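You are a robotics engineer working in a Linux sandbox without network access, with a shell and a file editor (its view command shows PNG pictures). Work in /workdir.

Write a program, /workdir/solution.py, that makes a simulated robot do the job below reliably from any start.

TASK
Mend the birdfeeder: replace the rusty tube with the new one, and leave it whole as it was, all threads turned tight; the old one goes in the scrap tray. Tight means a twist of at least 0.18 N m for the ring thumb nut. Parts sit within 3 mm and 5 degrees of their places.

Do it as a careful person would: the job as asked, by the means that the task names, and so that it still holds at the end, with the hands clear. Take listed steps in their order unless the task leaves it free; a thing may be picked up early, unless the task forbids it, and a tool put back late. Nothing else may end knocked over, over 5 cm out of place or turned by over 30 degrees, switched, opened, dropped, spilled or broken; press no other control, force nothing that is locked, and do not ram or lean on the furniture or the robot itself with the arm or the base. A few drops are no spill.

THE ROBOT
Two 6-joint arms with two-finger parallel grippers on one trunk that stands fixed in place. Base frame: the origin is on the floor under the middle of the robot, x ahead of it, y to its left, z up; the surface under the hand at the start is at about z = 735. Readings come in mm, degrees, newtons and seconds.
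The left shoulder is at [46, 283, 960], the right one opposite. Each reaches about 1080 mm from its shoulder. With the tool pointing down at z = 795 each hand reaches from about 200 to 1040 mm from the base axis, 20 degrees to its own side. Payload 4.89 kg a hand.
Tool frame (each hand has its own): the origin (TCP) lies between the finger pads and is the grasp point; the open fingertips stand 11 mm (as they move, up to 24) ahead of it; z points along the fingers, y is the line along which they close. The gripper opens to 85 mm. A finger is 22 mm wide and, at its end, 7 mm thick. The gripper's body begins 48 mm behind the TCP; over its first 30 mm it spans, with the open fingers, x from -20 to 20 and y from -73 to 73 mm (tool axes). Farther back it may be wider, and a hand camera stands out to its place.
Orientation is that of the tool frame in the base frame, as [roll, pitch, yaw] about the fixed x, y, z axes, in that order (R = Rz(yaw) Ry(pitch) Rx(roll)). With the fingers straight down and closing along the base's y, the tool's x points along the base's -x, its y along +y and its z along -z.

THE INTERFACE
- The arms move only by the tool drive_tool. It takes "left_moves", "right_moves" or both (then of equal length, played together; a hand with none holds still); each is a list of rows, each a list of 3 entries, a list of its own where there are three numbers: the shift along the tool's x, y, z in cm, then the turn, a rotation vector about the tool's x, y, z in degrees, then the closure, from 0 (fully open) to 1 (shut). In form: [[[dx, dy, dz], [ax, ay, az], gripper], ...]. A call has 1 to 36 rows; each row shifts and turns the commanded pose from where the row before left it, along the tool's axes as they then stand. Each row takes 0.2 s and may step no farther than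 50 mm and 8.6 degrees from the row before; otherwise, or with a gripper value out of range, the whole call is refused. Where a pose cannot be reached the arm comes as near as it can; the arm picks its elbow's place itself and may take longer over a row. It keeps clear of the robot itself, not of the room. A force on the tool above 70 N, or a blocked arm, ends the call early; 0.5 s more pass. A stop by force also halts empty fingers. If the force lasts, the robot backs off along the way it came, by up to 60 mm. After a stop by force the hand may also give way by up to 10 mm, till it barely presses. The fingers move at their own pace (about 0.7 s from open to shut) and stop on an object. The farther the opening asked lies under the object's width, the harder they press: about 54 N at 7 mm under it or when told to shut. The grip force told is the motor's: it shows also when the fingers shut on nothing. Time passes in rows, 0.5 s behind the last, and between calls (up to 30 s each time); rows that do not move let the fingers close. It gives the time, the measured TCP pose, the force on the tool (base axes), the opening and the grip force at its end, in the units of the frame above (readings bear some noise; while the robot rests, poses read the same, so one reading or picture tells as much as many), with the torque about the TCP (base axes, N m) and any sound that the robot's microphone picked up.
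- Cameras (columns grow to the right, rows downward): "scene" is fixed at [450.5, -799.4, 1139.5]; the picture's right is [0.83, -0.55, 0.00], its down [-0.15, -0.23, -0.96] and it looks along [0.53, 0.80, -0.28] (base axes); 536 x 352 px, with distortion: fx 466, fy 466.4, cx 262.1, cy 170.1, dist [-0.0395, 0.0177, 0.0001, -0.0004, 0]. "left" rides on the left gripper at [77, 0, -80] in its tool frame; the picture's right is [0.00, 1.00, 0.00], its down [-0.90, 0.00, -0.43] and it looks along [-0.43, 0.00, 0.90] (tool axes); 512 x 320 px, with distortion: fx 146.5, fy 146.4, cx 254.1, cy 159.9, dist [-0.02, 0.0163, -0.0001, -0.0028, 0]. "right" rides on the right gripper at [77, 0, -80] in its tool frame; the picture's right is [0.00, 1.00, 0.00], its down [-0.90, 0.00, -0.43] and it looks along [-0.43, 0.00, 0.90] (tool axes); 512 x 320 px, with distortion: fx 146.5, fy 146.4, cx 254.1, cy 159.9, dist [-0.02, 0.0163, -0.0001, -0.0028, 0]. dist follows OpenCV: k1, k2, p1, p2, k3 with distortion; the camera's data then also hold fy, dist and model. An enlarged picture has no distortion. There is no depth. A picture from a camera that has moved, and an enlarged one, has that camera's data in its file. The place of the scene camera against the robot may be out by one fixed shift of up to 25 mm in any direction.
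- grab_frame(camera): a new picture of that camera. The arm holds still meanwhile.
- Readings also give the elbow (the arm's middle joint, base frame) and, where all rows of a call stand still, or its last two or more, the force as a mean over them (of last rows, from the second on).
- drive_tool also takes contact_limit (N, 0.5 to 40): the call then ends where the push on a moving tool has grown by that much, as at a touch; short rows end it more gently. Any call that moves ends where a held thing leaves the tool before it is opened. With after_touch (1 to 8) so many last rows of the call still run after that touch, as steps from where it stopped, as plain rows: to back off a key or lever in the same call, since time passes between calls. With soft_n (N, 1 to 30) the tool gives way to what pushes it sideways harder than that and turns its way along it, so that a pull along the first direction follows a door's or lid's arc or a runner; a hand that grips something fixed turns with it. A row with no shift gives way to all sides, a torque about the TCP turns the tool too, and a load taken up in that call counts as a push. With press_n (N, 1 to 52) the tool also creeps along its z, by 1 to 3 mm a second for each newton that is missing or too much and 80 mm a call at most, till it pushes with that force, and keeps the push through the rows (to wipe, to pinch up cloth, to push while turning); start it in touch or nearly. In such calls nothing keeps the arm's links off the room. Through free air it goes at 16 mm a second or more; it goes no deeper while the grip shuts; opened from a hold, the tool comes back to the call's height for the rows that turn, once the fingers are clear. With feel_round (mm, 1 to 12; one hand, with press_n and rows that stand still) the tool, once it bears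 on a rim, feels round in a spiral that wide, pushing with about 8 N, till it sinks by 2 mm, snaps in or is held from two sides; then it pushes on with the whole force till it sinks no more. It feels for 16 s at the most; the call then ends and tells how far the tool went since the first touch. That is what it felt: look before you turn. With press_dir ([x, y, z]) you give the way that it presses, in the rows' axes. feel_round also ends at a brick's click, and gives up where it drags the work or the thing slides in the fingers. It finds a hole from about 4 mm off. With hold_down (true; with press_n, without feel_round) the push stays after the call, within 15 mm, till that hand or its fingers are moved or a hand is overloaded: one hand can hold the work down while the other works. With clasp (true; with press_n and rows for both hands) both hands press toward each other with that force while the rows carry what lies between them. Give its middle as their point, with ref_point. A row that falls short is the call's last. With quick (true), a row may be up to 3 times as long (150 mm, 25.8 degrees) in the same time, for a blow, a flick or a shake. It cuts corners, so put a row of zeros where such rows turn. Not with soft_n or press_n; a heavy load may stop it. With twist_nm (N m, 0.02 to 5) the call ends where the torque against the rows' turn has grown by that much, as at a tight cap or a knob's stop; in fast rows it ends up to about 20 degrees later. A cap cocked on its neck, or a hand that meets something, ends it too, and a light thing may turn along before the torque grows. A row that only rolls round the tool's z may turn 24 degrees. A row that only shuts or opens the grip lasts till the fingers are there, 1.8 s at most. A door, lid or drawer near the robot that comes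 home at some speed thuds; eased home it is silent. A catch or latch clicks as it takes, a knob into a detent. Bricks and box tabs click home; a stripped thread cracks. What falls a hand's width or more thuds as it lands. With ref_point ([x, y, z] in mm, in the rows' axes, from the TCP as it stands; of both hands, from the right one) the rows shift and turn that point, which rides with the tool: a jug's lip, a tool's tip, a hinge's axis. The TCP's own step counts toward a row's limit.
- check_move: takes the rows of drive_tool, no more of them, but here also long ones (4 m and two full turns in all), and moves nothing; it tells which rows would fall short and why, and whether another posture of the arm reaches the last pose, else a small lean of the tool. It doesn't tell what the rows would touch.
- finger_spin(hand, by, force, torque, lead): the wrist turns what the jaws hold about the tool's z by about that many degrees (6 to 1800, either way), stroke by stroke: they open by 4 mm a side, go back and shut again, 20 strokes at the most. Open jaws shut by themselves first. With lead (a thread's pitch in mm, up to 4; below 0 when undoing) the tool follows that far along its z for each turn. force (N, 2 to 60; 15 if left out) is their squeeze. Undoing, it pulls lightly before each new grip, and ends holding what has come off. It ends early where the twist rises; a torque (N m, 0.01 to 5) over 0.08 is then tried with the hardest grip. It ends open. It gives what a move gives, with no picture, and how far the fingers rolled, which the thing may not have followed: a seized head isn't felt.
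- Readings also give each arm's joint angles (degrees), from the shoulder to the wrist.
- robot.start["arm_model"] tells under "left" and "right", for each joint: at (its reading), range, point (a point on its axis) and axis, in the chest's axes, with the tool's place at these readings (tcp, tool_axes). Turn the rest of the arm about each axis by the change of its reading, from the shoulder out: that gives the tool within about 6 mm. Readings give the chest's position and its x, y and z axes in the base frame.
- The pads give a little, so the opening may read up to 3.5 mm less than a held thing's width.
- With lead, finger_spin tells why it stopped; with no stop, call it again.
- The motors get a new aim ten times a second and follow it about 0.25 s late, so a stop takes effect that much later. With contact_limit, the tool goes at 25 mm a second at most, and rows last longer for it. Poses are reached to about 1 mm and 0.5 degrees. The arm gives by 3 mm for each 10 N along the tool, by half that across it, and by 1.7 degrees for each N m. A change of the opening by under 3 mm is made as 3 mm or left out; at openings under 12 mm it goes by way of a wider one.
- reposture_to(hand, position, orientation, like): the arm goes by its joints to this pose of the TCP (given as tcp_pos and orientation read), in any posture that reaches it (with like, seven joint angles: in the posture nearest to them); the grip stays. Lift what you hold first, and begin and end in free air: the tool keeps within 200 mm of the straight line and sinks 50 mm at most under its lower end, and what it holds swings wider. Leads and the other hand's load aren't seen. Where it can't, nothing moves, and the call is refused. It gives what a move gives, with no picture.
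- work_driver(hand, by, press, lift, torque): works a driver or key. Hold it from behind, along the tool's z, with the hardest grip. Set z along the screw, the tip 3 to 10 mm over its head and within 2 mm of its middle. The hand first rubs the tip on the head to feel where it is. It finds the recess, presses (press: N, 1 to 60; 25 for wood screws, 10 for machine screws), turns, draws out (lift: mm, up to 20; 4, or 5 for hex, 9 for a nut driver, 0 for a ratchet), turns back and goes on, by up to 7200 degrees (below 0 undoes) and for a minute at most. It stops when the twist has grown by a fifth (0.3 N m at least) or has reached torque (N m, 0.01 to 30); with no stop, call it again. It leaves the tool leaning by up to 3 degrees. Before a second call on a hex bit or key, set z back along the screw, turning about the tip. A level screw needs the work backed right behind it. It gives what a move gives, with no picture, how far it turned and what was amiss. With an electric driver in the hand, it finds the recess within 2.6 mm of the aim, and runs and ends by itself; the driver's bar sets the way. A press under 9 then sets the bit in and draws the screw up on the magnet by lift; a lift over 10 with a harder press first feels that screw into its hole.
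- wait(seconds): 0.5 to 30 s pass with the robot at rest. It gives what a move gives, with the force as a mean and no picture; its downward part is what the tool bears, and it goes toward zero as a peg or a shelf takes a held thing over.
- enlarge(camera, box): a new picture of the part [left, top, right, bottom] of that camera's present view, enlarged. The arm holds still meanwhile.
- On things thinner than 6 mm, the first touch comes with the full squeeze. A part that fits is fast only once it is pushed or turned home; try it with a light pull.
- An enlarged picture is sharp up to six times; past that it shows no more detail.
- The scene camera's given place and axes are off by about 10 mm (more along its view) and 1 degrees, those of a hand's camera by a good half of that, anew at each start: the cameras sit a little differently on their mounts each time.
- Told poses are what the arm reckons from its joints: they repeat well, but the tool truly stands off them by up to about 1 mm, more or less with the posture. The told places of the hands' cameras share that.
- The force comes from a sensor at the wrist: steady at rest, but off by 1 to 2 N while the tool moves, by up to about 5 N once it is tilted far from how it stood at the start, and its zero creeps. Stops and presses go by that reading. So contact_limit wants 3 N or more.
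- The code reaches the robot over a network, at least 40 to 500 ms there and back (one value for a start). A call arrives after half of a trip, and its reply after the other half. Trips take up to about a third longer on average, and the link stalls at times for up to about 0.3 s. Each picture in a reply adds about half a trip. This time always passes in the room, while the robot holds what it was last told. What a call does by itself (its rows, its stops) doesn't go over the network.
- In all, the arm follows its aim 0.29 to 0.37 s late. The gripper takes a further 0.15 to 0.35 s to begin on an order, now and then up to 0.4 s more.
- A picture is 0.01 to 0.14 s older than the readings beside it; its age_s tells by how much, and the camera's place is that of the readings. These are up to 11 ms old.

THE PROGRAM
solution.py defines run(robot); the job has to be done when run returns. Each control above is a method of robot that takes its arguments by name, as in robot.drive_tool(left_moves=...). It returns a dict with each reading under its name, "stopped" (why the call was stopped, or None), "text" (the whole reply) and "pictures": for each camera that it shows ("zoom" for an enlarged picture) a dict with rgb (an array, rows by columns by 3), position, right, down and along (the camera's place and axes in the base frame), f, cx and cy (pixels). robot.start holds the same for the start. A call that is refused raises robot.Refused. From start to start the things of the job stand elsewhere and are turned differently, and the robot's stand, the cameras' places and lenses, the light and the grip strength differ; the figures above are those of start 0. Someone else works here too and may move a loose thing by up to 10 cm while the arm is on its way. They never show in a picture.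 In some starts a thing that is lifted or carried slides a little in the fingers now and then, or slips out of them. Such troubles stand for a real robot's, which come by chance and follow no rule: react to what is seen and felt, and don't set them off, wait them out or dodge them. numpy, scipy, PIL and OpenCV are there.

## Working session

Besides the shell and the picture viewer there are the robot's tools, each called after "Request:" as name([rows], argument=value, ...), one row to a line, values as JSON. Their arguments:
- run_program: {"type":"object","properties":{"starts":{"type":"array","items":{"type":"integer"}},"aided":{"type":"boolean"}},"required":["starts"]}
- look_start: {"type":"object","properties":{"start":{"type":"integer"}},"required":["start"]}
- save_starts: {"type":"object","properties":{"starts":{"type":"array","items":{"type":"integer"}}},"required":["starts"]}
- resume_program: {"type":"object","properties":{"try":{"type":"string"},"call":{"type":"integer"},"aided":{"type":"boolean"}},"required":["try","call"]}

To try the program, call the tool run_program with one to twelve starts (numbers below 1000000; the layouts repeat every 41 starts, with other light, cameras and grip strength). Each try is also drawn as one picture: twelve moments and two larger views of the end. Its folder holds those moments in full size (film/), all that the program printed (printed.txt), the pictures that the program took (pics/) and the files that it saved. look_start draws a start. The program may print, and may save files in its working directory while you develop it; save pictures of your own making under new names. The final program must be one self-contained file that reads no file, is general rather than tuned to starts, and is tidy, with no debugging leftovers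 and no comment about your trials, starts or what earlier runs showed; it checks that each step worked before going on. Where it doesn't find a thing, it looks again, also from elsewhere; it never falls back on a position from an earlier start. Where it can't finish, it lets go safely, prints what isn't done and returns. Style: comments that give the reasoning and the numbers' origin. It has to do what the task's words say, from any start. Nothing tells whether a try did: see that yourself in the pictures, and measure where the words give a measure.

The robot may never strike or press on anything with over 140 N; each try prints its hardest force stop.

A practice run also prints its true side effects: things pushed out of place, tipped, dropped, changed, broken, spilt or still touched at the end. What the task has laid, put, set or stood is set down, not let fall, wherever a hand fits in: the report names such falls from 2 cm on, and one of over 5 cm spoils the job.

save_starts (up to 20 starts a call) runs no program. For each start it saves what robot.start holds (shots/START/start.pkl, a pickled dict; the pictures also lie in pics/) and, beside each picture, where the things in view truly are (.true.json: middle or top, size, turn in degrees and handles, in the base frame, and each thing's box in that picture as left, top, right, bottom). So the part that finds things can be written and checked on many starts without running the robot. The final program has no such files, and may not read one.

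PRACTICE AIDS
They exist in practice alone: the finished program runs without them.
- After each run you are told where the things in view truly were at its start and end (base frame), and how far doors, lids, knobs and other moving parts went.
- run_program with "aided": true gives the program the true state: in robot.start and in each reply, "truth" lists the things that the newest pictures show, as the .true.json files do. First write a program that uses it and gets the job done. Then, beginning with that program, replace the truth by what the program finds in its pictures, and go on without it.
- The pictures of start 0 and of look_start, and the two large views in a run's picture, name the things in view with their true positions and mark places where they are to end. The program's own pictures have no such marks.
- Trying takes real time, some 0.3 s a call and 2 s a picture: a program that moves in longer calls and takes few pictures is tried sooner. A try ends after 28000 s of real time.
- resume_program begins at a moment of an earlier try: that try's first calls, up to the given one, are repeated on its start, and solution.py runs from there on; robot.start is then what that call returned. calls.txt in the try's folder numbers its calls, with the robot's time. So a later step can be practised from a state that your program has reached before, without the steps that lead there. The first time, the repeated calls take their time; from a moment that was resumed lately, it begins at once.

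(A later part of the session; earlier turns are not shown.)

View /workdir/v/a.png

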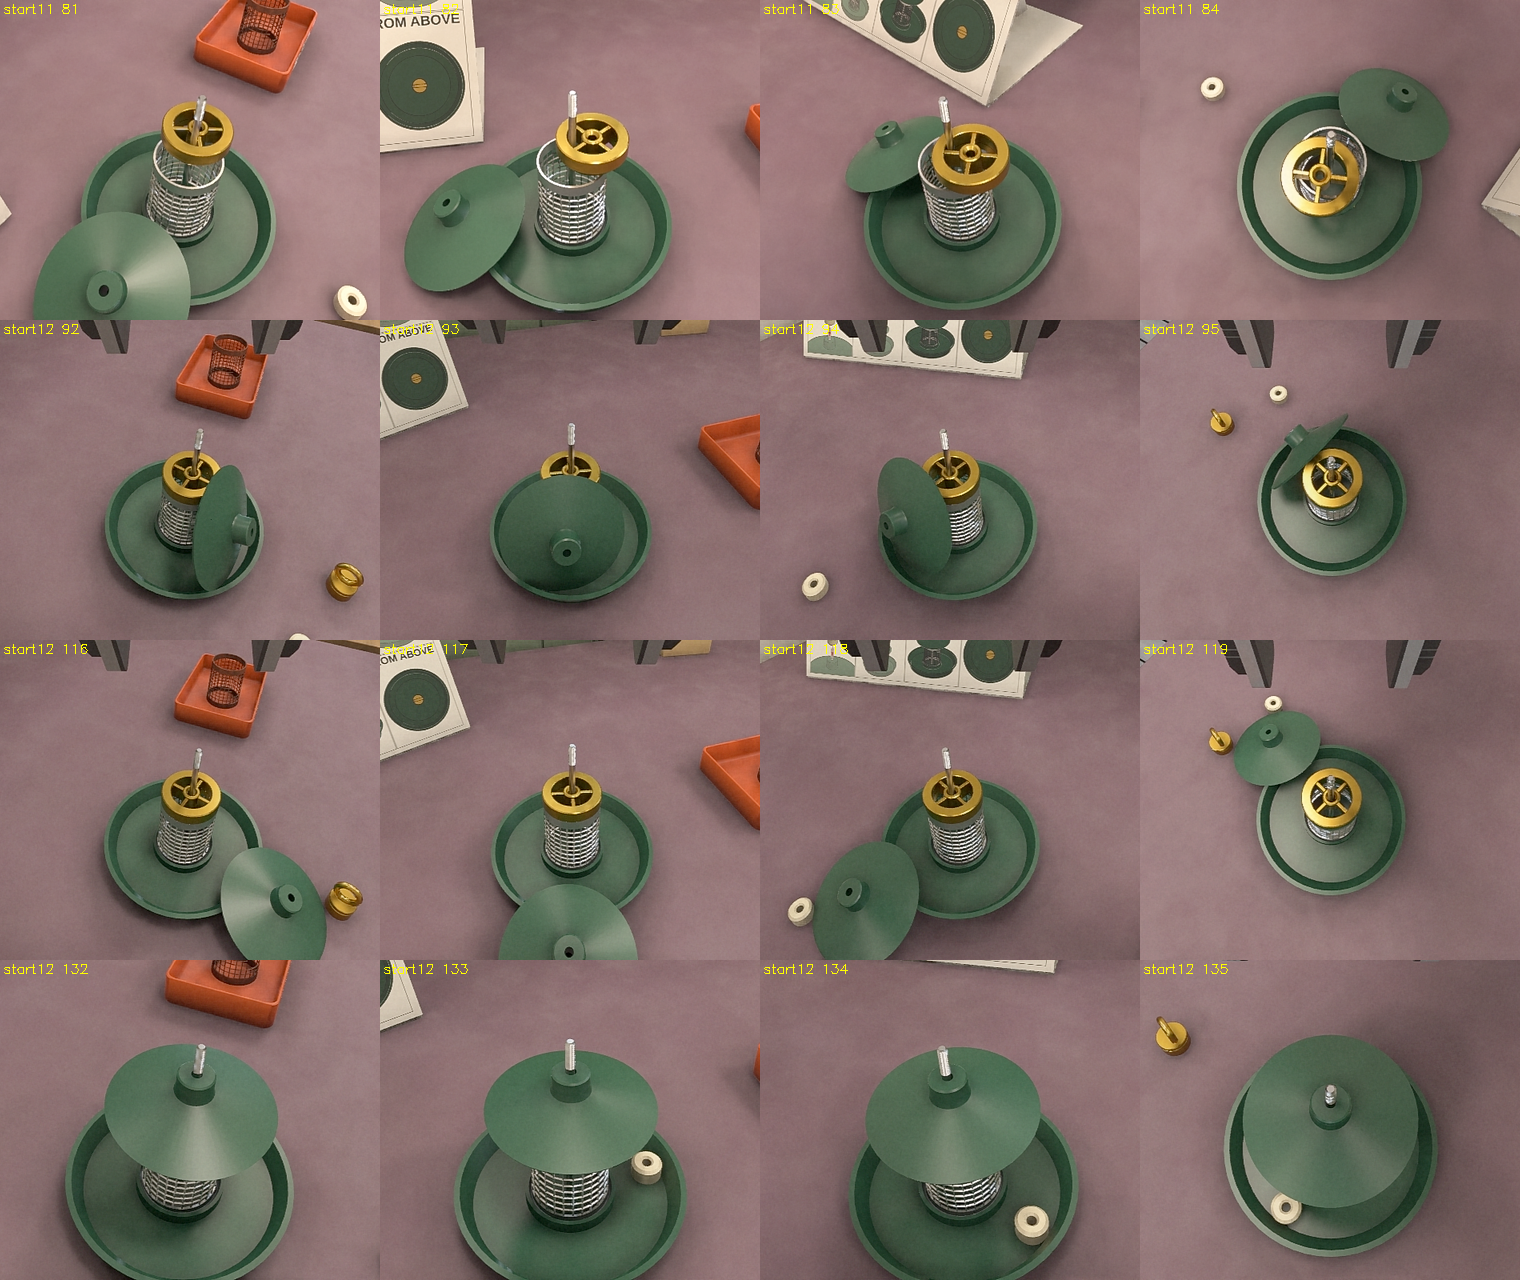

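```bash
cd /workdir && wc -l src/*.py && cat src/a_head.py
```

```text
  230 src/a_head.py
  392 src/b_vision.py
  204 src/c_arm.py
  843 src/d_job.py
 1669 total
"""Mend the birdfeeder: swap its rusty tube for the new one.

The feeder is a stack on a threaded rod that stands in a dish: tube, brass collar, roof,
spacer bead, ring thumb nut. The program takes the stack off from the top, sets the parts
down on free table, stands the old tube in the scrap tray, and builds the stack up again
round the new tube. Every place comes from the hand cameras: the outline of a part's known
shape is fitted to the picture. Units are mm, degrees, newtons and newton metres.
"""
import contextlib
import itertools
import math
from dataclasses import dataclass

import cv2
import numpy as np
from scipy.ndimage import binary_fill_holes, label
from scipy.optimize import least_squares, minimize
from scipy.spatial.transform import Rotation

TABLE = 735.0  # height of the work surface, from the robot's description
X, Y, Z = np.eye(3)


class Trouble(Exception):
    """The job cannot go on."""


class Setback(Trouble):
    """A move went wrong: the part has to be looked for and taken anew."""


# --------------------------------------------------------------------------- geometry

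def norm(v):
    return float(np.linalg.norm(v))


def unit(v):
    return v / np.linalg.norm(v, axis=-1, keepdims=True)


def turn(vector):
    """Rotation matrix of a rotation vector in degrees."""
    return Rotation.from_rotvec(vector, degrees=True).as_matrix()


def turn_of(matrix):
    return Rotation.from_matrix(matrix).as_rotvec(degrees=True)


def angle(a, b):
    return math.degrees(math.atan2(norm(np.cross(a, b)), a @ b))


def aligning(a, b):
    """The smallest rotation that takes direction a to direction b."""
    axis = np.cross(a, b)
    return turn(angle(a, b) * (unit(axis) if norm(axis) > 1e-9 else X))


def on_table(point, height=0.0):
    return np.array([point[0], point[1], TABLE + height])


class Pose:
    """A place p and axes R. A part's origin is the middle of its foot, its z its axis."""

    def __init__(self, p, R=np.eye(3)):
        self.p, self.R = np.array(p, float), R

    def __matmul__(self, other):
        return Pose(self(other.p), self.R @ other.R)

    def __call__(self, points):
        return points @ self.R.T + self.p

    def inverse(self):
        return Pose(-self.R.T @ self.p, self.R.T)

    def shifted(self, by):
        return Pose(self.p + by, self.R)

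    def turned(self, rotation, pivot):
        return Pose(pivot + rotation @ (self.p - pivot), rotation @ self.R)

    @property
    def z(self):
        return self.R[:, 2]

    @property
    def tilt(self):
        return angle(self.z, Z)


# --------------------------------------------------------------------------- the things

CIRCLE = np.linspace(0, 2 * np.pi, 96, endpoint=False)


def lathe(*circles):
    """Points on circles (radius, height) round the z axis."""
    return np.concatenate([np.stack([r * np.cos(CIRCLE), r * np.sin(CIRCLE), 0 * CIRCLE + h], 1)
                           for r, h in circles])


def ring(radius, wire, height):
    """Points on a ring that stands in the xz plane."""
    a, b = np.meshgrid(CIRCLE[::2], CIRCLE[::6])
    r = radius + wire * np.cos(b)
    points = np.stack([r * np.cos(a), wire * np.sin(b), height + r * np.sin(a)], -1)
    return points.reshape(-1, 3)


def rectangle(half_x, half_y, corner, height):
    """Points all round a rectangle with rounded corners."""
    edge = np.stack([np.cos(CIRCLE), np.sin(CIRCLE)], 1)
    edge *= (half_x, half_y) / np.abs(edge).max(1, keepdims=True)
    limit = np.array([half_x, half_y]) - corner
    inner = np.clip(edge, -limit, limit)
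    return np.column_stack([inner + corner * unit(edge - inner), 0 * CIRCLE + height])


@dataclass(eq=False)
class Thing:
    name: str
    colour: str
    pieces: list            # point sets; their convex hulls together give the outline
    seat: float = 0.0       # height of its foot over the table in the whole feeder
    grip: float = 0.0       # height on its axis at which the pads take it ...
    bite: float = 8.0       # ... this far behind the fingertips
    width: float = 0.0      # its width there
    leans: tuple = (0, 8)   # angles between tool and axis at which it can go on the rod
    holds: tuple = ()       # pinches for when it lies askew: (y, z, slant from y toward z, width)
    bore: tuple = ()        # heights of the two ends of its hole, where its outline tells little
    reversible: bool = False
    mesh: bool = False
    sheen: tuple = ()       # other colours that it shows: brass is rust in shade, cream in glare

    def __post_init__(self):
        self.points = np.concatenate(self.pieces)
        self.radius = np.linalg.norm(self.pieces[0][:, :2], axis=1).max()
        self.height = self.points[:, 2].max()
        self.middle = Z * self.height / 2
        self.size = np.linalg.norm(self.points - self.middle, axis=1).max()
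        foot = np.linalg.norm(self.points[self.points[:, 2] < 0.1], axis=1).max()
        self.tipping = math.degrees(math.atan2(foot, self.height / 2))

    def at(self, pose):
        return [pose(piece) for piece in self.pieces]

    def ends(self, pose):
        """A pose, and the same one turned end over end."""
        return [pose, pose.turned(turn(180 * pose.R[:, 0]), pose(self.middle))]


# Sizes are the parts' own, measured from their outlines in calibrated close-ups.
ROD_TOP = 147.5
PITCH = 2.0             # of the rod's thread
THREAD = 8.0            # length of thread that the tight nut covers
HOOPS = np.arange(9.2, 58, 6)   # heights of a tube's wire hoops
TUBE_WALL = lathe(*[(27, h) for h in range(0, 73, 8)])
# The rod would meet the palm if a tube were taken from straight above, hence its lean.
TUBE = dict(pieces=[TUBE_WALL], seat=11, grip=57, bite=12, width=54, leans=(35, 40),
            holds=((0, 50, 0, 54), (0, 36, 0, 54)), reversible=True, mesh=True)
OLD_TUBE = Thing("rusty tube", "rust", **TUBE)
NEW_TUBE = Thing("new tube", "silver", **TUBE)
# Collar, roof and bead are taken as deep as can be: the fingertips end 1 to 2 mm over the
# tube's rim, the roof's slope and the roof's knob.
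COLLAR = Thing("brass collar", "gold",
               [lathe((27.3, 7), (27.3, 18.8)), lathe((22.7, 0), (22.7, 7))],
               seat=76, grip=14, bite=6, width=55, bore=(0, 7), sheen=("rust", "cream"),
               holds=((0, 14, 0, 55), (0, 9, 0, 55), (-17, 9.4, 90, 19)))
ROOF = Thing("roof", "green",
             [lathe((55.1, 0), (55.1, 1.7), (44, 4.9), (33, 8), (22, 11.1), (12, 14)),
              lathe((12, 14), (12, 29))],
             seat=95, grip=23.5, width=24, bore=(0, 29),
             holds=((0, 23.5, 0, 24), (0, 26, 0, 24), (-43, 2.6, 98, 7)))
BEAD = Thing("spacer bead", "cream", [lathe((9.2, 0), (11.1, 1.9), (11.1, 11.9), (9.1, 14))],
             seat=124, grip=10, width=22, reversible=True, bore=(0, 14),
             holds=((0, 7, 0, 22), (0, 11, 0, 22), (0, 7, 90, 14)))
# The nut is held by the flat of its ring, where it cannot spin in the fingers.
NUT = Thing("ring thumb nut", "gold", [lathe((12.7, 0), (12.7, 16.1)), ring(10.5, 2.7, 27)],
            seat=138, grip=27, width=6, leans=(0,), sheen=("rust",),
            holds=((0, 11, 0, 25), (0, 27, 0, 6), (0, 20, 90, 40)))
WHOLE = [NEW_TUBE, COLLAR, ROOF, BEAD, NUT]

DISH = Thing("dish", "green", [lathe((68, 0), (81.1, 25))])
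FEEDER = Thing("feeder", "green", DISH.pieces + [ROOF.pieces[0] + Z * ROOF.seat])
TRAY = Thing("scrap tray", "orange",
             [np.concatenate([rectangle(58.7, 83.5, 10, 0), rectangle(60.5, 85.3, 10, 33.5)])])
DISH_FLOOR, TRAY_FLOOR = 8.0, 4.0
# Floor, socket ring, rim and rod of the dish, as things to keep the hand off.
DISH_SURFACE = np.concatenate(
    [lathe((30, 17), (42, 9), (54, 8), (66, 7), (73, 16), (77, 25), (81, 25))[::2],
     lathe(*[(3, h) for h in np.linspace(15, ROD_TOP, 24)])[::16]])
# The hand comes down and goes up straight, so it cannot work under the roof.
UNDER_ROOF = lathe(*[(ROOF.radius, h) for h in range(15, ROOF.seat, 10)])[::4]


def fingertip(opening):
    """How far the fingertips stand ahead of the TCP. They swing on 57 mm links, which gives
    the stated 11 mm when open and 24 mm when shut."""
    return math.sqrt(57 ** 2 - (opening / 2 - 6.3) ** 2) - 33


def hand_boxes(shut, opening):
    """Boxes (low corner, high corner) round the +y half of the hand, in tool axes, while the
    fingers move between two openings. The first is the fingertip."""
    inner, outer, tip = shut / 2, opening / 2, fingertip(shut)
    return np.array([[(-11.5, inner, tip - 8), (11.5, outer + 8, tip)],
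                     [(-13, inner, tip - 28), (13, outer + 20, tip - 8)],
                     [(-19, inner, -48), (19, outer + 31, tip - 28)],
                     [(-20, 0, -78), (20, 73, -48)],       # palm and knuckles
                     [(-60, 0, -242), (45, 45, -78)],      # body, up to the wrist
                     [(45, 0, -125), (100, 16, -73)]])     # camera


def hand_corners(shut, opening):
    """The eight corners of each box, for both halves of the hand."""
    boxes = hand_boxes(shut, opening)
    half = np.stack([boxes[:, pick, (0, 1, 2)] for pick in np.ndindex(2, 2, 2)], 1)
    return np.concatenate([half, half * (1, -1, 1)])


def clearance(tool, shut, opening, points):
    """The least distance from the hand to any of the points; 0 if one is inside it."""
    points = tool.inverse()(points)
    points[:, 1] = abs(points[:, 1])
    return min(np.linalg.norm(points - np.clip(points, low, high), axis=1).min()
               for low, high in hand_boxes(shut, opening))
```

```bash
cd /workdir && cat src/b_vision.py
```

```text
# --------------------------------------------------------------------------- pictures

def chroma(rgb):
    """Log ratios red/green and blue/green, which shade leaves alone, and brightness."""
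    rgb = rgb.astype(np.float32) + 4  # the offset calms the grain in dark places
    return np.log(rgb[..., 0] / rgb[..., 1]), np.log(rgb[..., 2] / rgb[..., 1]), rgb.mean(-1)


def table_tint(rgb):
    """The mauve table as one camera sees it; all colours are judged against it."""
    red, blue, light = chroma(rgb)
    mauve = (red > 0.1) & (red < 0.45) & (blue > -0.1) & (blue < 0.25) & (light > 50)
    if mauve.mean() < 0.05:
        raise Trouble("the table is not in view")
    return [float(np.median(channel[mauve])) for channel in (red, blue, light)]


def camera_pose(picture):
    return Pose(picture["position"], np.stack([picture[k] for k in ("right", "down", "along")], 1))


class View:
    """One enlarged (so undistorted) hand-camera picture, sorted into colours."""

    def __init__(self, picture, tint, mount, tool, opening):
        self.rgb = picture["rgb"].astype(np.float32)
        self.told = camera_pose(picture)
        self.f, self.centre = picture["f"], np.array([picture["cx"], picture["cy"]])
        self.remount(mount)
        red, blue, light = chroma(cv2.GaussianBlur(self.rgb, (0, 0), 0.8))
        red, blue, light = red - tint[0], blue - tint[1], light / tint[2]
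        self.red, self.light = red, light
        # Typical (red, blue) against the table: green paint (-0.55, -0.3), brass (0.05, -1.1),
        # bead (-0.15, -0.25), rust and tray (0.5, -0.5), steel and fingers (-0.22, -0.05).
        # The limits lie between these; a glint on brass is paler but very bright.
        reddish = (red > 0.15) & (blue < -0.08) & (blue > -0.4 - red)
        dull = (red + light / 4 < 0.6) | (light < 0.35)     # the tray is redder or brighter
        grey = (red < -0.09) & (red > -0.36) & (blue > -0.16)
        self.masks = {
            "table": (abs(red) < 0.08) & (abs(blue) < 0.1),
            "green": (red < -0.33) & (blue > -0.55),
            "gold": (red > -0.4) & (red < 0.5) & ((blue < -0.55) | (blue < -0.3) & (light > 1.6)),
            "cream": (abs(red + 0.13) < 0.17) & (abs(blue + 0.35) < 0.2) & (light > 0.7),
            "rust": reddish & dull,
            "orange": reddish & ~dull,
            "silver": grey & (light > 0.75),
        }
        # The pads take on the colour of what is near them, so the fingers are cut out.
        corners = hand_corners(opening, opening)
        self.clear = self.cover([tool(box) for box in corners[[0, 1, 2, 3, 6, 7, 8, 9]]]) == 0
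        for mask in self.masks.values():
            mask &= self.clear

    def remount(self, mount):
        """Correct the told camera pose by a shift and a turn in the camera's own axes."""
        self.eye = self.told @ Pose(mount[:3], turn(mount[3:]))

    def project(self, points):
        q = (points - self.eye.p) @ self.eye.R
        return q[..., :2] / np.maximum(q[..., 2:], 1.0) * self.f + self.centre

    def ray(self, pixel):
        return unit(self.eye.R @ np.append((pixel - self.centre) / self.f, 1))

    def scale(self, point):
        """Pixels per mm at a point."""
        return self.f / max((point - self.eye.p) @ self.eye.z, 1.0)

    def cover(self, pieces, shrink=1):
        """Mask of the pixels that the pieces' hulls cover."""
        mask = np.zeros((self.rgb.shape[0] // shrink, self.rgb.shape[1] // shrink), np.uint8)
        for piece in pieces:
            pixels = np.clip((self.project(piece) + 0.5) / shrink - 0.5, -2000, 2000)
            cv2.fillConvexPoly(mask, cv2.convexHull((pixels * 16).astype(np.int32)), 1, shift=4)
        return mask

    def evidence(self, thing, point):
        """Masks of the thing's colour and of sure background. Grey is neither: it may be a
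        finger in front. Gaps in a mesh, between spokes or in the ring count as the thing."""
        own, scale = self.masks[thing.colour], self.scale(point)
        near = grown(own, 8 * scale)
        for colour in thing.sheen:
            own = own | self.masks[colour] & near
        gap = 9 * scale if thing.mesh else 3
        own = ~grown(~grown(own, gap), gap)
        holes, _ = label(binary_fill_holes(own) & ~own)
        small = np.bincount(holes.ravel()) < (2 * thing.radius * scale) ** 2
        own = (own | (holes > 0) & small[holes]) & self.clear
        back = np.any([mask for colour, mask in self.masks.items() if colour != "silver"], 0)
        return own, back & ~own


def grown(mask, size):
    size = int(size) | 1
    return cv2.dilate(mask.astype(np.uint8),
                      cv2.getStructuringElement(cv2.MORPH_ELLIPSE, (size, size))) > 0


def sample(image, pixels, outside=0):
    pixels = pixels.astype(np.float32)
    return cv2.remap(image.astype(np.float32), pixels[..., 0], pixels[..., 1], cv2.INTER_LINEAR,
                     borderMode=cv2.BORDER_CONSTANT, borderValue=outside)


class Outline:
    """Points on the outline of posed pieces, each paired with the picture's edge near it."""

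    def __init__(self, view, pieces, own, back, span, by_shade=False):
        self.view, self.by_shade = view, by_shade
        points = np.concatenate(pieces)
        pixels = view.project(points)
        rows, start = [], 0
        for i, piece in enumerate(pieces):
            first, second, share, normal = self.spread(pixels[start:start + len(piece)])
            first, second, start = first + start, second + start, start + len(piece)
            at = pixels[first] * (1 - share) + pixels[second] * share
            bare = sample(view.cover(pieces[:i] + pieces[i + 1:]), (at + normal)[None])[0] < 0.5
            rows.append([column[bare] for column in (first, second, share, normal, at)])
        first, second, share, normal, at = (np.concatenate(column) for column in zip(*rows))
        offset, found, visible = self.edges(at, normal, own, back, span)
        self.samples, self.visible = len(at), int(visible.sum())
        self.first, self.second, self.share = first[found], second[found], share[found]
        self.normal, self.edge = normal[found], (at + offset[:, None] * normal)[found]

    @staticmethod
    def spread(pixels, count=90):
        """Evenly spaced places on the hull, each between two points, and outward normals."""
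        first = cv2.convexHull(pixels.astype(np.float32), returnPoints=False)[:, 0]
        second = np.roll(first, -1)
        side = pixels[second] - pixels[first]
        length = np.linalg.norm(side, axis=1) + 1e-9
        end = np.cumsum(length)
        way = (np.arange(count) + 0.5) * end[-1] / count
        i = np.searchsorted(end, way)
        normal = np.stack([side[i, 1], -side[i, 0]], 1) / length[i, None]
        normal *= np.sign(((pixels[first[i]] - pixels.mean(0)) * normal).sum())
        return first[i], second[i], (1 - (end[i] - way) / length[i])[:, None], normal

    def edges(self, at, normal, own, back, span):
        """Along each normal find where the thing's colour gives way to background, then the
        steepest change of colour close by, to a fraction of a pixel."""
        steps = np.arange(-span - 5, span + 5.01, 0.5)
        line = at[:, None] + steps[None, :, None] * normal[:, None]
        own, back, rgb = sample(own, line), sample(back, line), sample(self.view.rgb, line)
        each, inner = np.arange(len(at)), steps[10:-10]

        def mean(values, low, high):
            return np.mean([values[:, 10 + k:len(steps) - 10 + k]
                            for k in range(low, high + 1)], 0)

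        beyond = mean(back, 3, 8)
        if self.by_shade:  # before its own colour, a change of light by 10 percent marks the edge
            light = np.log(rgb.mean(-1) + 4)
            change = np.tanh(abs(mean(light, -4, -1) - mean(light, 1, 4)) / 0.1)
            beyond = np.maximum(beyond, mean(own, 3, 8) * change * 0.95)
        step = np.minimum(mean(own, -8, -3), beyond)
        best = np.argmax(step - 0.1 * abs(inner) / span
                         + 0.3 * (mean(own, -4, 0) - mean(own, 0, 4)), 1)
        found = step[each, best] > 0.7
        # A square root evens out bright and shaded faces, so a highlight does not pull.
        near = np.sqrt(rgb[each[:, None], best[:, None] + 10 + np.arange(-6, 7)])
        slope = np.linalg.norm(near[:, 2:] - near[:, :-2], axis=-1)
        peak = np.argmax(slope[:, 1:-1] * np.exp(-(np.arange(-4, 5) / 5) ** 2), 1) + 1
        before, top, after = (slope[each, peak + k] for k in (-1, 0, 1))
        fine = np.clip((before - after) / np.minimum(2 * (before - 2 * top + after), -1e-6), -1, 1)
        known = own + back
        middle = len(inner) // 2
        visible = (mean(known, -8, -3)[:, middle] > 0.7) & (mean(known, 3, 8)[:, middle] > 0.7)
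        return inner[best] + 0.5 * (peak - 5 + fine), found, visible | found

    def misfit(self, pieces):
        """Distance in pixels of each paired point from its edge."""
        points = np.concatenate(pieces)
        points = points[self.first] * (1 - self.share) + points[self.second] * self.share
        return ((self.view.project(points) - self.edge) * self.normal).sum(1)


# --------------------------------------------------------------------------- fitting poses

class Guess:
    """A rough pose and how far it may be out: three shifts and three turns (about the thing's
    middle) along the given axes. A spread of 0 holds that freedom fixed."""

    def __init__(self, thing, pose, spread, axes=np.eye(3)):
        self.thing, self.pose, self.axes = thing, pose, axes
        self.spread = np.diag(np.array(spread, float))[np.nonzero(spread)]
        self.count = len(self.spread)

    def __call__(self, x):
        move = x @ self.spread
        pose = self.pose.turned(turn(self.axes @ move[3:]), self.pose(self.thing.middle))
        return pose.shifted(self.axes @ move[:3])


def descend(cost, start, size):
    simplex = np.vstack([start, start + size * np.eye(len(start))])
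    return minimize(cost, start, method="Nelder-Mead", options=dict(
        initial_simplex=simplex, xatol=0.02, fatol=np.inf, maxfev=50 * len(start)))


def fit_area(views, guesses, alike):
    """Of the guesses, the one (and its setting) whose shape best covers the thing's colour.
    Pixels that known pieces of a like colour account for are worth next to nothing."""
    thing = guesses[0].thing
    worth = []
    for view in views:
        own, back = view.evidence(thing, guesses[0].pose.p)
        gain = own * (1 - 0.97 * grown(view.cover(alike), 7)) - back
        worth.append(cv2.resize(gain, (own.shape[1] // 2, own.shape[0] // 2),
                                interpolation=cv2.INTER_AREA))
    sparse = [piece[::3] for piece in thing.pieces]

    def cost_of(guess):
        def cost(x):
            pose = guess(x)
            pieces = [pose(piece) for piece in sparse]
            gains = [cv2.sumElems(w * view.cover(pieces, 2))[0] for view, w in zip(views, worth)]
            # A picture that speaks against the pose counts less: the thing may be hidden in it.
            return x @ x - sum(max(gain, gain / 5) for gain in gains)
        return cost

    guesses = sorted(guesses, key=lambda guess: cost_of(guess)(np.zeros(guess.count)))[:8]
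    tries = [(descend(cost_of(guess), np.zeros(guess.count), 1), guess) for guess in guesses]
    tries.sort(key=lambda entry: entry[0].fun)
    tries = [(descend(cost_of(guess), found.x, 0.3), guess) for found, guess in tries[:3]]
    found, guess = min(tries, key=lambda entry: entry[0].fun)
    return guess, found.x


def fit_edges(views, guess, x):
    """Refine a setting on the picture's edges. Returns the pose and the share of the visible
    outline that lies on an edge."""
    thing = guess.thing
    masks = [view.evidence(thing, guess.pose.p) for view in views]
    for span in (10, 5, 3):
        outlines = [Outline(view, thing.at(guess(x)), *mask, span, by_shade=thing is ROOF)
                    for view, mask in zip(views, masks)]

        def misfit(x):
            pieces = thing.at(guess(x))
            return np.concatenate([outline.misfit(pieces) for outline in outlines])

        x = least_squares(lambda x: np.append(misfit(x), x), x, loss="soft_l1", f_scale=0.7).x
    # 1.5 px is the blur of a picture; close up, chamfers and glare shift an edge by 0.75 mm.
    close = max(1.5, 0.75 * views[0].scale(guess(x).p))
    visible = max(sum(outline.visible for outline in outlines),
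                  0.3 * sum(outline.samples for outline in outlines))
    return guess(x), (abs(misfit(x)) < close).sum() / visible


def mesh_score(view, pose):
    """A function that tells how well poses near a given one explain the new tube in a view.
    The tube mirrors its surroundings, so its outline is unsure. But its hoops and rim shine
    against the places half a mesh over and under them, and its bands are smooth between
    sharp borders."""
    eye = pose.inverse()(view.eye.p)
    # What shines is the side of a wire toward the camera, 0.6 mm off its middle.
    hoops = lathe(*[(26.5, h) for h in (*HOOPS, 72, 72)])[::3] + 0.6 * unit(eye * (1, 1, 0))
    borders = lathe(*[(27, h) for h in (9, 11, 61, 63, 72, 72)])[::3]
    bands = lathe(*[(27, h) for h in (2, 4.5, 7, 65, 67.5, 70)])[::3]
    points = np.concatenate([hoops, hoops + 3 * Z, hoops - 3 * Z])
    scale = view.scale(pose.p)
    light = cv2.GaussianBlur(np.log(view.light), (0, 0), 0.4 * scale)
    # Grain changes the light by a few percent a mm, a wire by far more than 15.
    rough = np.tanh(np.hypot(*np.gradient(light)) * scale / 0.15)
    light, rough = (np.where(view.clear, image, np.nan) for image in (light, rough))
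    # Hoops on the far side are half hidden; on the near side they only shine when seen from
    # 17 degrees or more above. The bands count as far as they face the camera.
    steep = np.clip((unit(view.eye.p - pose(hoops))[:, 2] - 0.3) / 0.05, -1, 1)
    shine = 1 + (hoops[:, :2] @ eye[:2] > 0) * steep
    front = np.clip((unit(bands * (1, 1, 0)) * unit(eye - bands)).sum(1) - 0.3, 0, 1)

    def score(poses):
        def values(image, points):
            return sample(image, view.project(np.array([pose(points) for pose in poses])), np.nan)

        on, over, under = np.split(values(light, points), 3, 1)
        lines = np.nan_to_num(np.tanh((on - (over + under) / 2) / 0.2)) @ shine / shine.sum()
        ends = np.nan_to_num(values(rough, borders) - values(rough, bands)) @ front
        return 1.3 * lines + ends / (front.sum() + 10)  # each gives about half of a full match

    return score


def fit_mesh(views, guess, x, scatter):
    """Refine a setting of the new tube. Returns the pose and the match, as fit_edges does."""
    scores = [mesh_score(view, guess(x)) for view in views]

    def match(settings):
        poses = [guess(setting) for setting in settings]
        return np.mean([score(poses) for score in scores], 0)

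    # The hoops repeat, so there are many near misses: scatter first, then climb from the best.
    starts = x + np.random.default_rng(0).normal(0, scatter, (400 * guess.count, guess.count))
    matches = np.concatenate([match(batch) for batch in np.split(starts, guess.count)])
    found = min((descend(lambda s: 0.003 * s @ s - match([s])[0], starts[i], 0.1)
                 for i in np.argsort(-matches)[:6]), key=lambda result: result.fun)
    return guess(found.x), match([found.x])[0]


def fit(views, guesses, alike):
    """The best pose near any of the guesses, and how well it matches. The area finds a thing
    from farther off; straight from the first guess, neighbours do not mislead."""
    guess, x = fit_area(views, guesses, alike)
    first, start = guesses[0], np.zeros(guesses[0].count)
    if guess.thing is NEW_TUBE:
        fits = fit_mesh(views, guess, x, 0.3), fit_mesh(views, first, start, 0.8)
    else:
        fits = fit_edges(views, guess, x), fit_edges(views, first, start)
    return max(fits, key=lambda found: found[1])


def better(simple, other):
    """Of two fits, the simple one unless the other matches clearly better."""
    return other if other[1] > simple[1] + 0.05 else simple


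# The table as a grid of 4 mm cells, wider than either arm can reach.
CELL = 4.0
GRID = np.stack(np.meshgrid(np.arange(250, 1200, CELL), np.arange(-750, 800, CELL), [TABLE],
                            indexing="ij"), -1)[:, :, 0]


def sightings(view, thing, alike, ground):
    """Places where the thing may be, best first: a patch of its colour with ground (table, or
    the given mask) on two opposite sides. That rules out the pictures on the leaflet."""
    pixels = view.project(GRID + thing.middle)
    own = sample(view.masks[thing.colour] & ~grown(view.cover(alike), 5), pixels)
    patch = int(1.4 * thing.radius / CELL) | 1
    own = cv2.blur(own, (patch, patch))
    floor = cv2.blur(sample(view.masks["table"] | ground, pixels), (3, 3))
    flanked = 0
    for direction in CIRCLE[:48:6]:
        shift = np.rint((thing.size + 10) / CELL * np.array([math.cos(direction),
                                                             math.sin(direction)])).astype(int)
        flanked = np.maximum(flanked, np.minimum(np.roll(floor, shift, (0, 1)),
                                                 np.roll(floor, -shift, (0, 1))))
    score, places = own * flanked, []
    while score.max() > 0.2 and len(places) < 3:
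        places.append(GRID[np.unravel_index(score.argmax(), score.shape)])
        score[np.linalg.norm(GRID - places[-1], axis=-1) < 2 * thing.size + 10] = 0
    return places


def shifted_guesses(thing, pose, spread):
    """The thing as it stood or lay, but shifted on its floor and perhaps turned on it."""
    has_heading = thing in (NUT, TRAY) or 20 < pose.tilt < 160
    headings = (0, 60, 120) if thing is NUT and spread > 8 else (0,)
    return [Guess(thing, pose.turned(turn(heading * Z), pose(thing.middle)),
                  (spread, spread, 0, 0, 0, 2 * spread * has_heading)) for heading in headings]


def loose_guess(thing, pose):
    """The thing near a pose, free in every way that shows."""
    shift = thing.size / 6
    return Guess(thing, pose, (shift, shift, shift, 12, 12, 25 * (thing is NUT)), pose.R)


def hole_contrast(view, thing, pose):
    """How clearly (0 to 1) the hole, 7 mm wide, shows at the end that faces the camera."""
    end = thing.bore[int(pose.inverse()(view.eye.p)[2] > 0)]
    inside, around = sample(np.log(view.rgb + 4), view.project(
        pose(lathe((1.5, end), (6, end))).reshape(2, -1, 3)))
    return math.tanh(np.percentile(np.linalg.norm(around - inside.mean(0), axis=1), 25) / 0.4)


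def fit_fallen(views, thing, floor, span, alike):
    """Fit a thing that may lie in any way, with its middle within a span (to the sides, and
    upward) of a point. Random poses find its area. From above, a flat part has the same outline
    either way up, so both are tried, and the place of its hole decides."""
    random, fits = np.random.default_rng(0), []
    for _ in range(5):
        middles = floor + span * random.uniform((-1, -1, 0), 1, (1500, 3))
        ways = Rotation.from_quat(random.normal(size=(1500, 4))).as_matrix()
        guess, x = fit_area(views, [loose_guess(thing, Pose(middle - way @ thing.middle, way))
                                    for middle, way in zip(middles, ways)], alike)
        fits += [fit(views, [loose_guess(thing, end)], alike)
                 for end in thing.ends(guess(x))[:1 if thing.reversible else 2]]
    return max(fits, key=lambda found: found[1] + 0.3 * np.mean(
        [hole_contrast(view, thing, found[0]) if thing.bore else 0 for view in views]))


def fit_propped(views, dish):
    """Fit a roof that has tipped off the rod and stands in the dish, against the collar. The
    dish's wall stops its edge 56 mm from the rod; the collar's top edge then sets its tilt."""
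    tilt = math.degrees(math.atan2(ROOF.seat - DISH_FLOOR, 56 - COLLAR.radius))
    pose = Pose((56, 0, DISH_FLOOR), turn(tilt * Y)) @ Pose(-ROOF.radius * X)
    poses = [dish @ Pose(0 * Z, turn(heading * Z)) @ pose for heading in range(0, 360, 10)]
    return max((fit_edges(views, Guess(ROOF, pose, (2, 4, 2, 4, 2, 0), pose.R), np.zeros(5))
                for pose in poses), key=lambda found: found[1])
```

```bash
cd /workdir && cat src/c_arm.py
```

```text
# --------------------------------------------------------------------------- the arms

OPEN = 85.0
WRIST_LIMIT = 160.0     # the last joint ends at 175 degrees
STEEPEST = 57.0         # leaning more, the hand's body would meet the table


def roomy(width):
    """An opening that leaves 11 mm on each side of a part, and the nut's ring room to turn."""
    return min(OPEN, max(width + 22, 40))


@dataclass
class Load:
    thing: Thing
    pose: Pose      # in tool axes
    width: float


class Arm:
    """One arm with its hand and camera. drive_tool moves relative to the commanded pose, which
    it does not tell, so the arm keeps its own account of it (aim)."""

    def __init__(self, robot, side):
        self.robot, self.side, self.reply = robot, side, robot.start
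        self.outer = 1 if side == "left" else -1
        self.base = np.array([60, 420 * self.outer, 960.0])  # where joints 1 and 2 meet
        self.home = self.facing(np.array([420, 300 * self.outer, 1120.0]), -Z)
        self.room = 490.0   # how far out the arm may swing: for now, as far as at home
        self.aim, self.opening, self.load = self.pose, OPEN, None
        self.lens = robot.start["pictures"][side]
        self.camera = self.pose.inverse() @ camera_pose(self.lens)
        self.mount, self.tint = np.zeros(6), None

    def reading(self, name):
        return self.reply[f"{self.side}_{name}"]

    @property
    def pose(self):
        axes = Rotation.from_euler("xyz", self.reading("orientation"), degrees=True)
        return Pose(self.reading("tcp_pos"), axes.as_matrix())

    @property
    def carried(self):
        return self.pose @ self.load.pose

    # Link sizes are those of the arm model: upper arm and forearm 817 together, then links of
    # 133.5 (sideways) and 100 to the wrist, which lies 242 behind the TCP.

    def plane(self, point, z):
        """Outward and sideways direction of the arm's plane for a TCP and tool direction."""
        out = (point - 242 * z - self.base)[:2]
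        heading = math.atan2(out[1], out[0]) + self.outer * math.asin(min(1, 133.5 / norm(out)))
        outward = np.array([math.cos(heading), math.sin(heading), 0])
        return outward, np.cross(Z, outward)

    def facing(self, point, z, roll=0.0):
        """The tool pose along z with the last joint turned by roll, clockwise, from its middle."""
        x = unit(np.cross(self.plane(point, z)[1], z))
        return Pose(point, np.column_stack([x, np.cross(z, x), z]) @ turn(roll * Z))

    def roll_of(self, tool):
        x = self.facing(tool.p, tool.z).R.T @ tool.R[:, 0]
        return math.degrees(math.atan2(x[1], x[0]))

    def forearm_end(self, tool):
        return tool.p - 242 * tool.z + 100 * self.facing(tool.p, tool.z).R[:, 0]

    def reach(self, tool):
        """How much farther the arm could stretch at this pose."""
        end = self.forearm_end(tool) - self.base
        return 817 - math.hypot(end @ self.plane(tool.p, tool.z)[0], end[2])

    def cramped(self, tool):
        """Whether hand or forearm (40 mm in radius) would be farther out than there is room."""
        forearm = self.forearm_end(tool) + 133.5 * self.outer * self.plane(tool.p, tool.z)[1]
        hand = tool(hand_corners(OPEN, OPEN))[..., 1] * self.outer
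        return max(forearm[1] * self.outer + 40, hand.max()) > self.room

    def within_reach(self, tool):
        """The pose, leant outward about the fingertips if the arm is too short for it."""
        for _ in range(40):
            if self.reach(tool) >= 2:
                return tool
            tool = tool.turned(turn(-self.plane(tool.p, tool.z)[1]), tool(24 * Z))
        raise Setback("a place is out of reach")

    def lowest(self, tool):
        """Height of the lowest point of hand and load, with room to let go of it."""
        span = (self.load.width, roomy(self.load.width)) if self.load else (self.opening,) * 2
        points = hand_corners(*span).reshape(-1, 3)
        if self.load:
            points = np.concatenate([points, self.load.pose(self.load.thing.points)])
        return tool(points)[:, 2].min()

    def path(self, target, step=35.0):
        """Poses on a straight line, turning so that the last joint never meets its end."""
        start = self.aim
        swing = turn_of(aligning(start.z, target.z))
        first, last = self.roll_of(start), self.roll_of(target)
        count = math.ceil(max(norm(target.p - start.p) / step,
                              math.hypot(norm(swing), last - first) / 7, 1))
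        return [self.facing(start.p + share * (target.p - start.p), turn(share * swing) @ start.z,
                            first + share * (last - first))
                for share in np.arange(1, count + 1) / count]

    def follow(self, poses, **options):
        """Drive through the poses. Returns why the move was stopped, if it was."""
        rows, last = [], self.aim
        for pose in poses:
            step = last.inverse() @ pose
            spin = turn_of(step.R)
            only_rolls = norm(step.p[:2]) + norm(spin[:2]) < 1e-6
            # A row may hold 50 mm and 8.6 degrees, or 24 degrees of pure roll.
            count = math.ceil(max(norm(step.p) / 48, norm(spin) / (23.9 if only_rolls else 8.5), 1))
            rows += [(turn(-spin * i / count) @ step.p / count, spin / count) for i in range(count)]
            last = pose
        closure = 1.0 if self.load else float(1 - self.opening / OPEN)
        rows = [[np.round(shift / 10, 5).tolist(), np.round(spin, 4).tolist(), closure]
                for shift, spin in rows]
        for i in range(0, len(rows), 36):
            self.reply = self.robot.drive_tool(**{f"{self.side}_moves": rows[i:i + 36]}, **options)
            if self.reply["stopped"]:
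                break
        stopped = self.reply["stopped"]
        self.aim = self.pose if stopped or "press_n" in options else last
        if self.load and (self.reading("gripper_force") < 8
                          or abs(self.reading("width") - self.load.width) > 3.5):
            name = self.load.thing.name
            self.release()
            raise Setback(f"the {name} slipped from the fingers")
        return stopped

    def glide(self, poses):
        """Follow poses through free air, and correct the account of the aim by where the tool
        comes to rest: poses are reached to 1 mm and 0.5 degrees, more is the account's error."""
        if self.follow([self.within_reach(pose) for pose in poses]):
            raise Setback(f"the {self.side} arm was stopped: {self.reply['stopped']}")
        shift, spin = self.pose.p - self.aim.p, turn_of(self.pose.R @ self.aim.R.T)
        gain = 1.0 if norm(shift) > 1.6 or norm(spin) > 0.6 else 0.35
        self.aim = Pose(self.aim.p + gain * shift, turn(gain * spin) @ self.aim.R)

    def move(self, target, step=35.0):
        self.glide(self.path(target, step))

    def settle(self, target):
        """Move, and once or twice again if the tool stands off by more than it need."""
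        target = self.within_reach(target)
        for _ in range(3):
            self.move(target, 15)
            if norm(self.pose.p - target.p) < 0.9 and angle(self.pose.z, target.z) < 0.4:
                break

    def probe(self, poses, limit=4.0):
        """Follow poses till a touch; the force reading is good to 2 N in motion."""
        return self.follow([self.within_reach(pose) for pose in poses], contact_limit=limit)

    def open(self, opening):
        self.load, self.opening = None, opening
        self.follow([self.aim])

    def release(self):
        self.open(roomy(self.load.width))

    def close(self, width):
        """Shut the fingers. Returns whether they stopped on something of about that width."""
        self.opening = 0.0
        self.follow([self.aim])
        self.opening = self.reading("width")
        return abs(self.opening - width) < 3.5 and self.reading("gripper_force") > 15

    def look(self, point, radius):
        """An enlarged picture of what lies within a radius of a point."""
        eye = self.pose @ self.camera @ Pose(self.mount[:3], turn(self.mount[3:]))
        x, y, depth = eye.inverse()(point)
        scale = self.lens["f"] / max(depth, 30)
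        size = np.array(self.lens["rgb"].shape[1::-1])
        half = size / 2 * np.clip(2 * radius * scale / size[1], 1 / 6, 1)  # sharp up to 6 times
        middle = np.clip((self.lens["cx"] + x * scale, self.lens["cy"] + y * scale),
                         half, size - half)
        box = [int(edge) for edge in np.rint([*(middle - half), *(middle + half)])]
        picture = self.robot.enlarge(camera=self.side, box=box)["pictures"]["zoom"]
        self.tint = self.tint or table_tint(picture["rgb"])
        return View(picture, self.tint, self.mount, self.pose, self.reading("width"))

    def awkwardness(self, tool, shut, opening, obstacles, roll=0.0):
        """How poor a pose is to work in (0 is ideal); infinite if it is out of reach or the hand
        would touch the table or one of the obstacle points."""
        if angle(tool.z, -Z) > STEEPEST or self.cramped(tool):
            return math.inf
        spare, wrist = self.reach(tool), self.roll_of(tool)
        body = tool(hand_corners(shut, opening)[[3, 4, 5, 9, 10, 11]])[..., 2].min()
        forearm = self.forearm_end(tool)[2] - 70  # a joint's housing, with some air
        if spare < 3 or abs(wrist) > WRIST_LIMIT or min(body - 8, forearm - 15) < TABLE:
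            return math.inf
        gap = clearance(tool, shut, opening, obstacles)
        joints = np.array([tool(-242 * Z), self.forearm_end(tool)])
        if gap < 1 or np.linalg.norm(obstacles[:, None] - joints, axis=-1).min() < 80:
            return math.inf
        outward, sideways = self.plane(tool.p, tool.z)
        return (abs(wrist - roll) / 100 + max(0, 1 - spare / 25) + max(0, 12 - gap) / 6
                + abs(tool.z @ sideways) + 3 * max(0, -tool.z @ outward))
```

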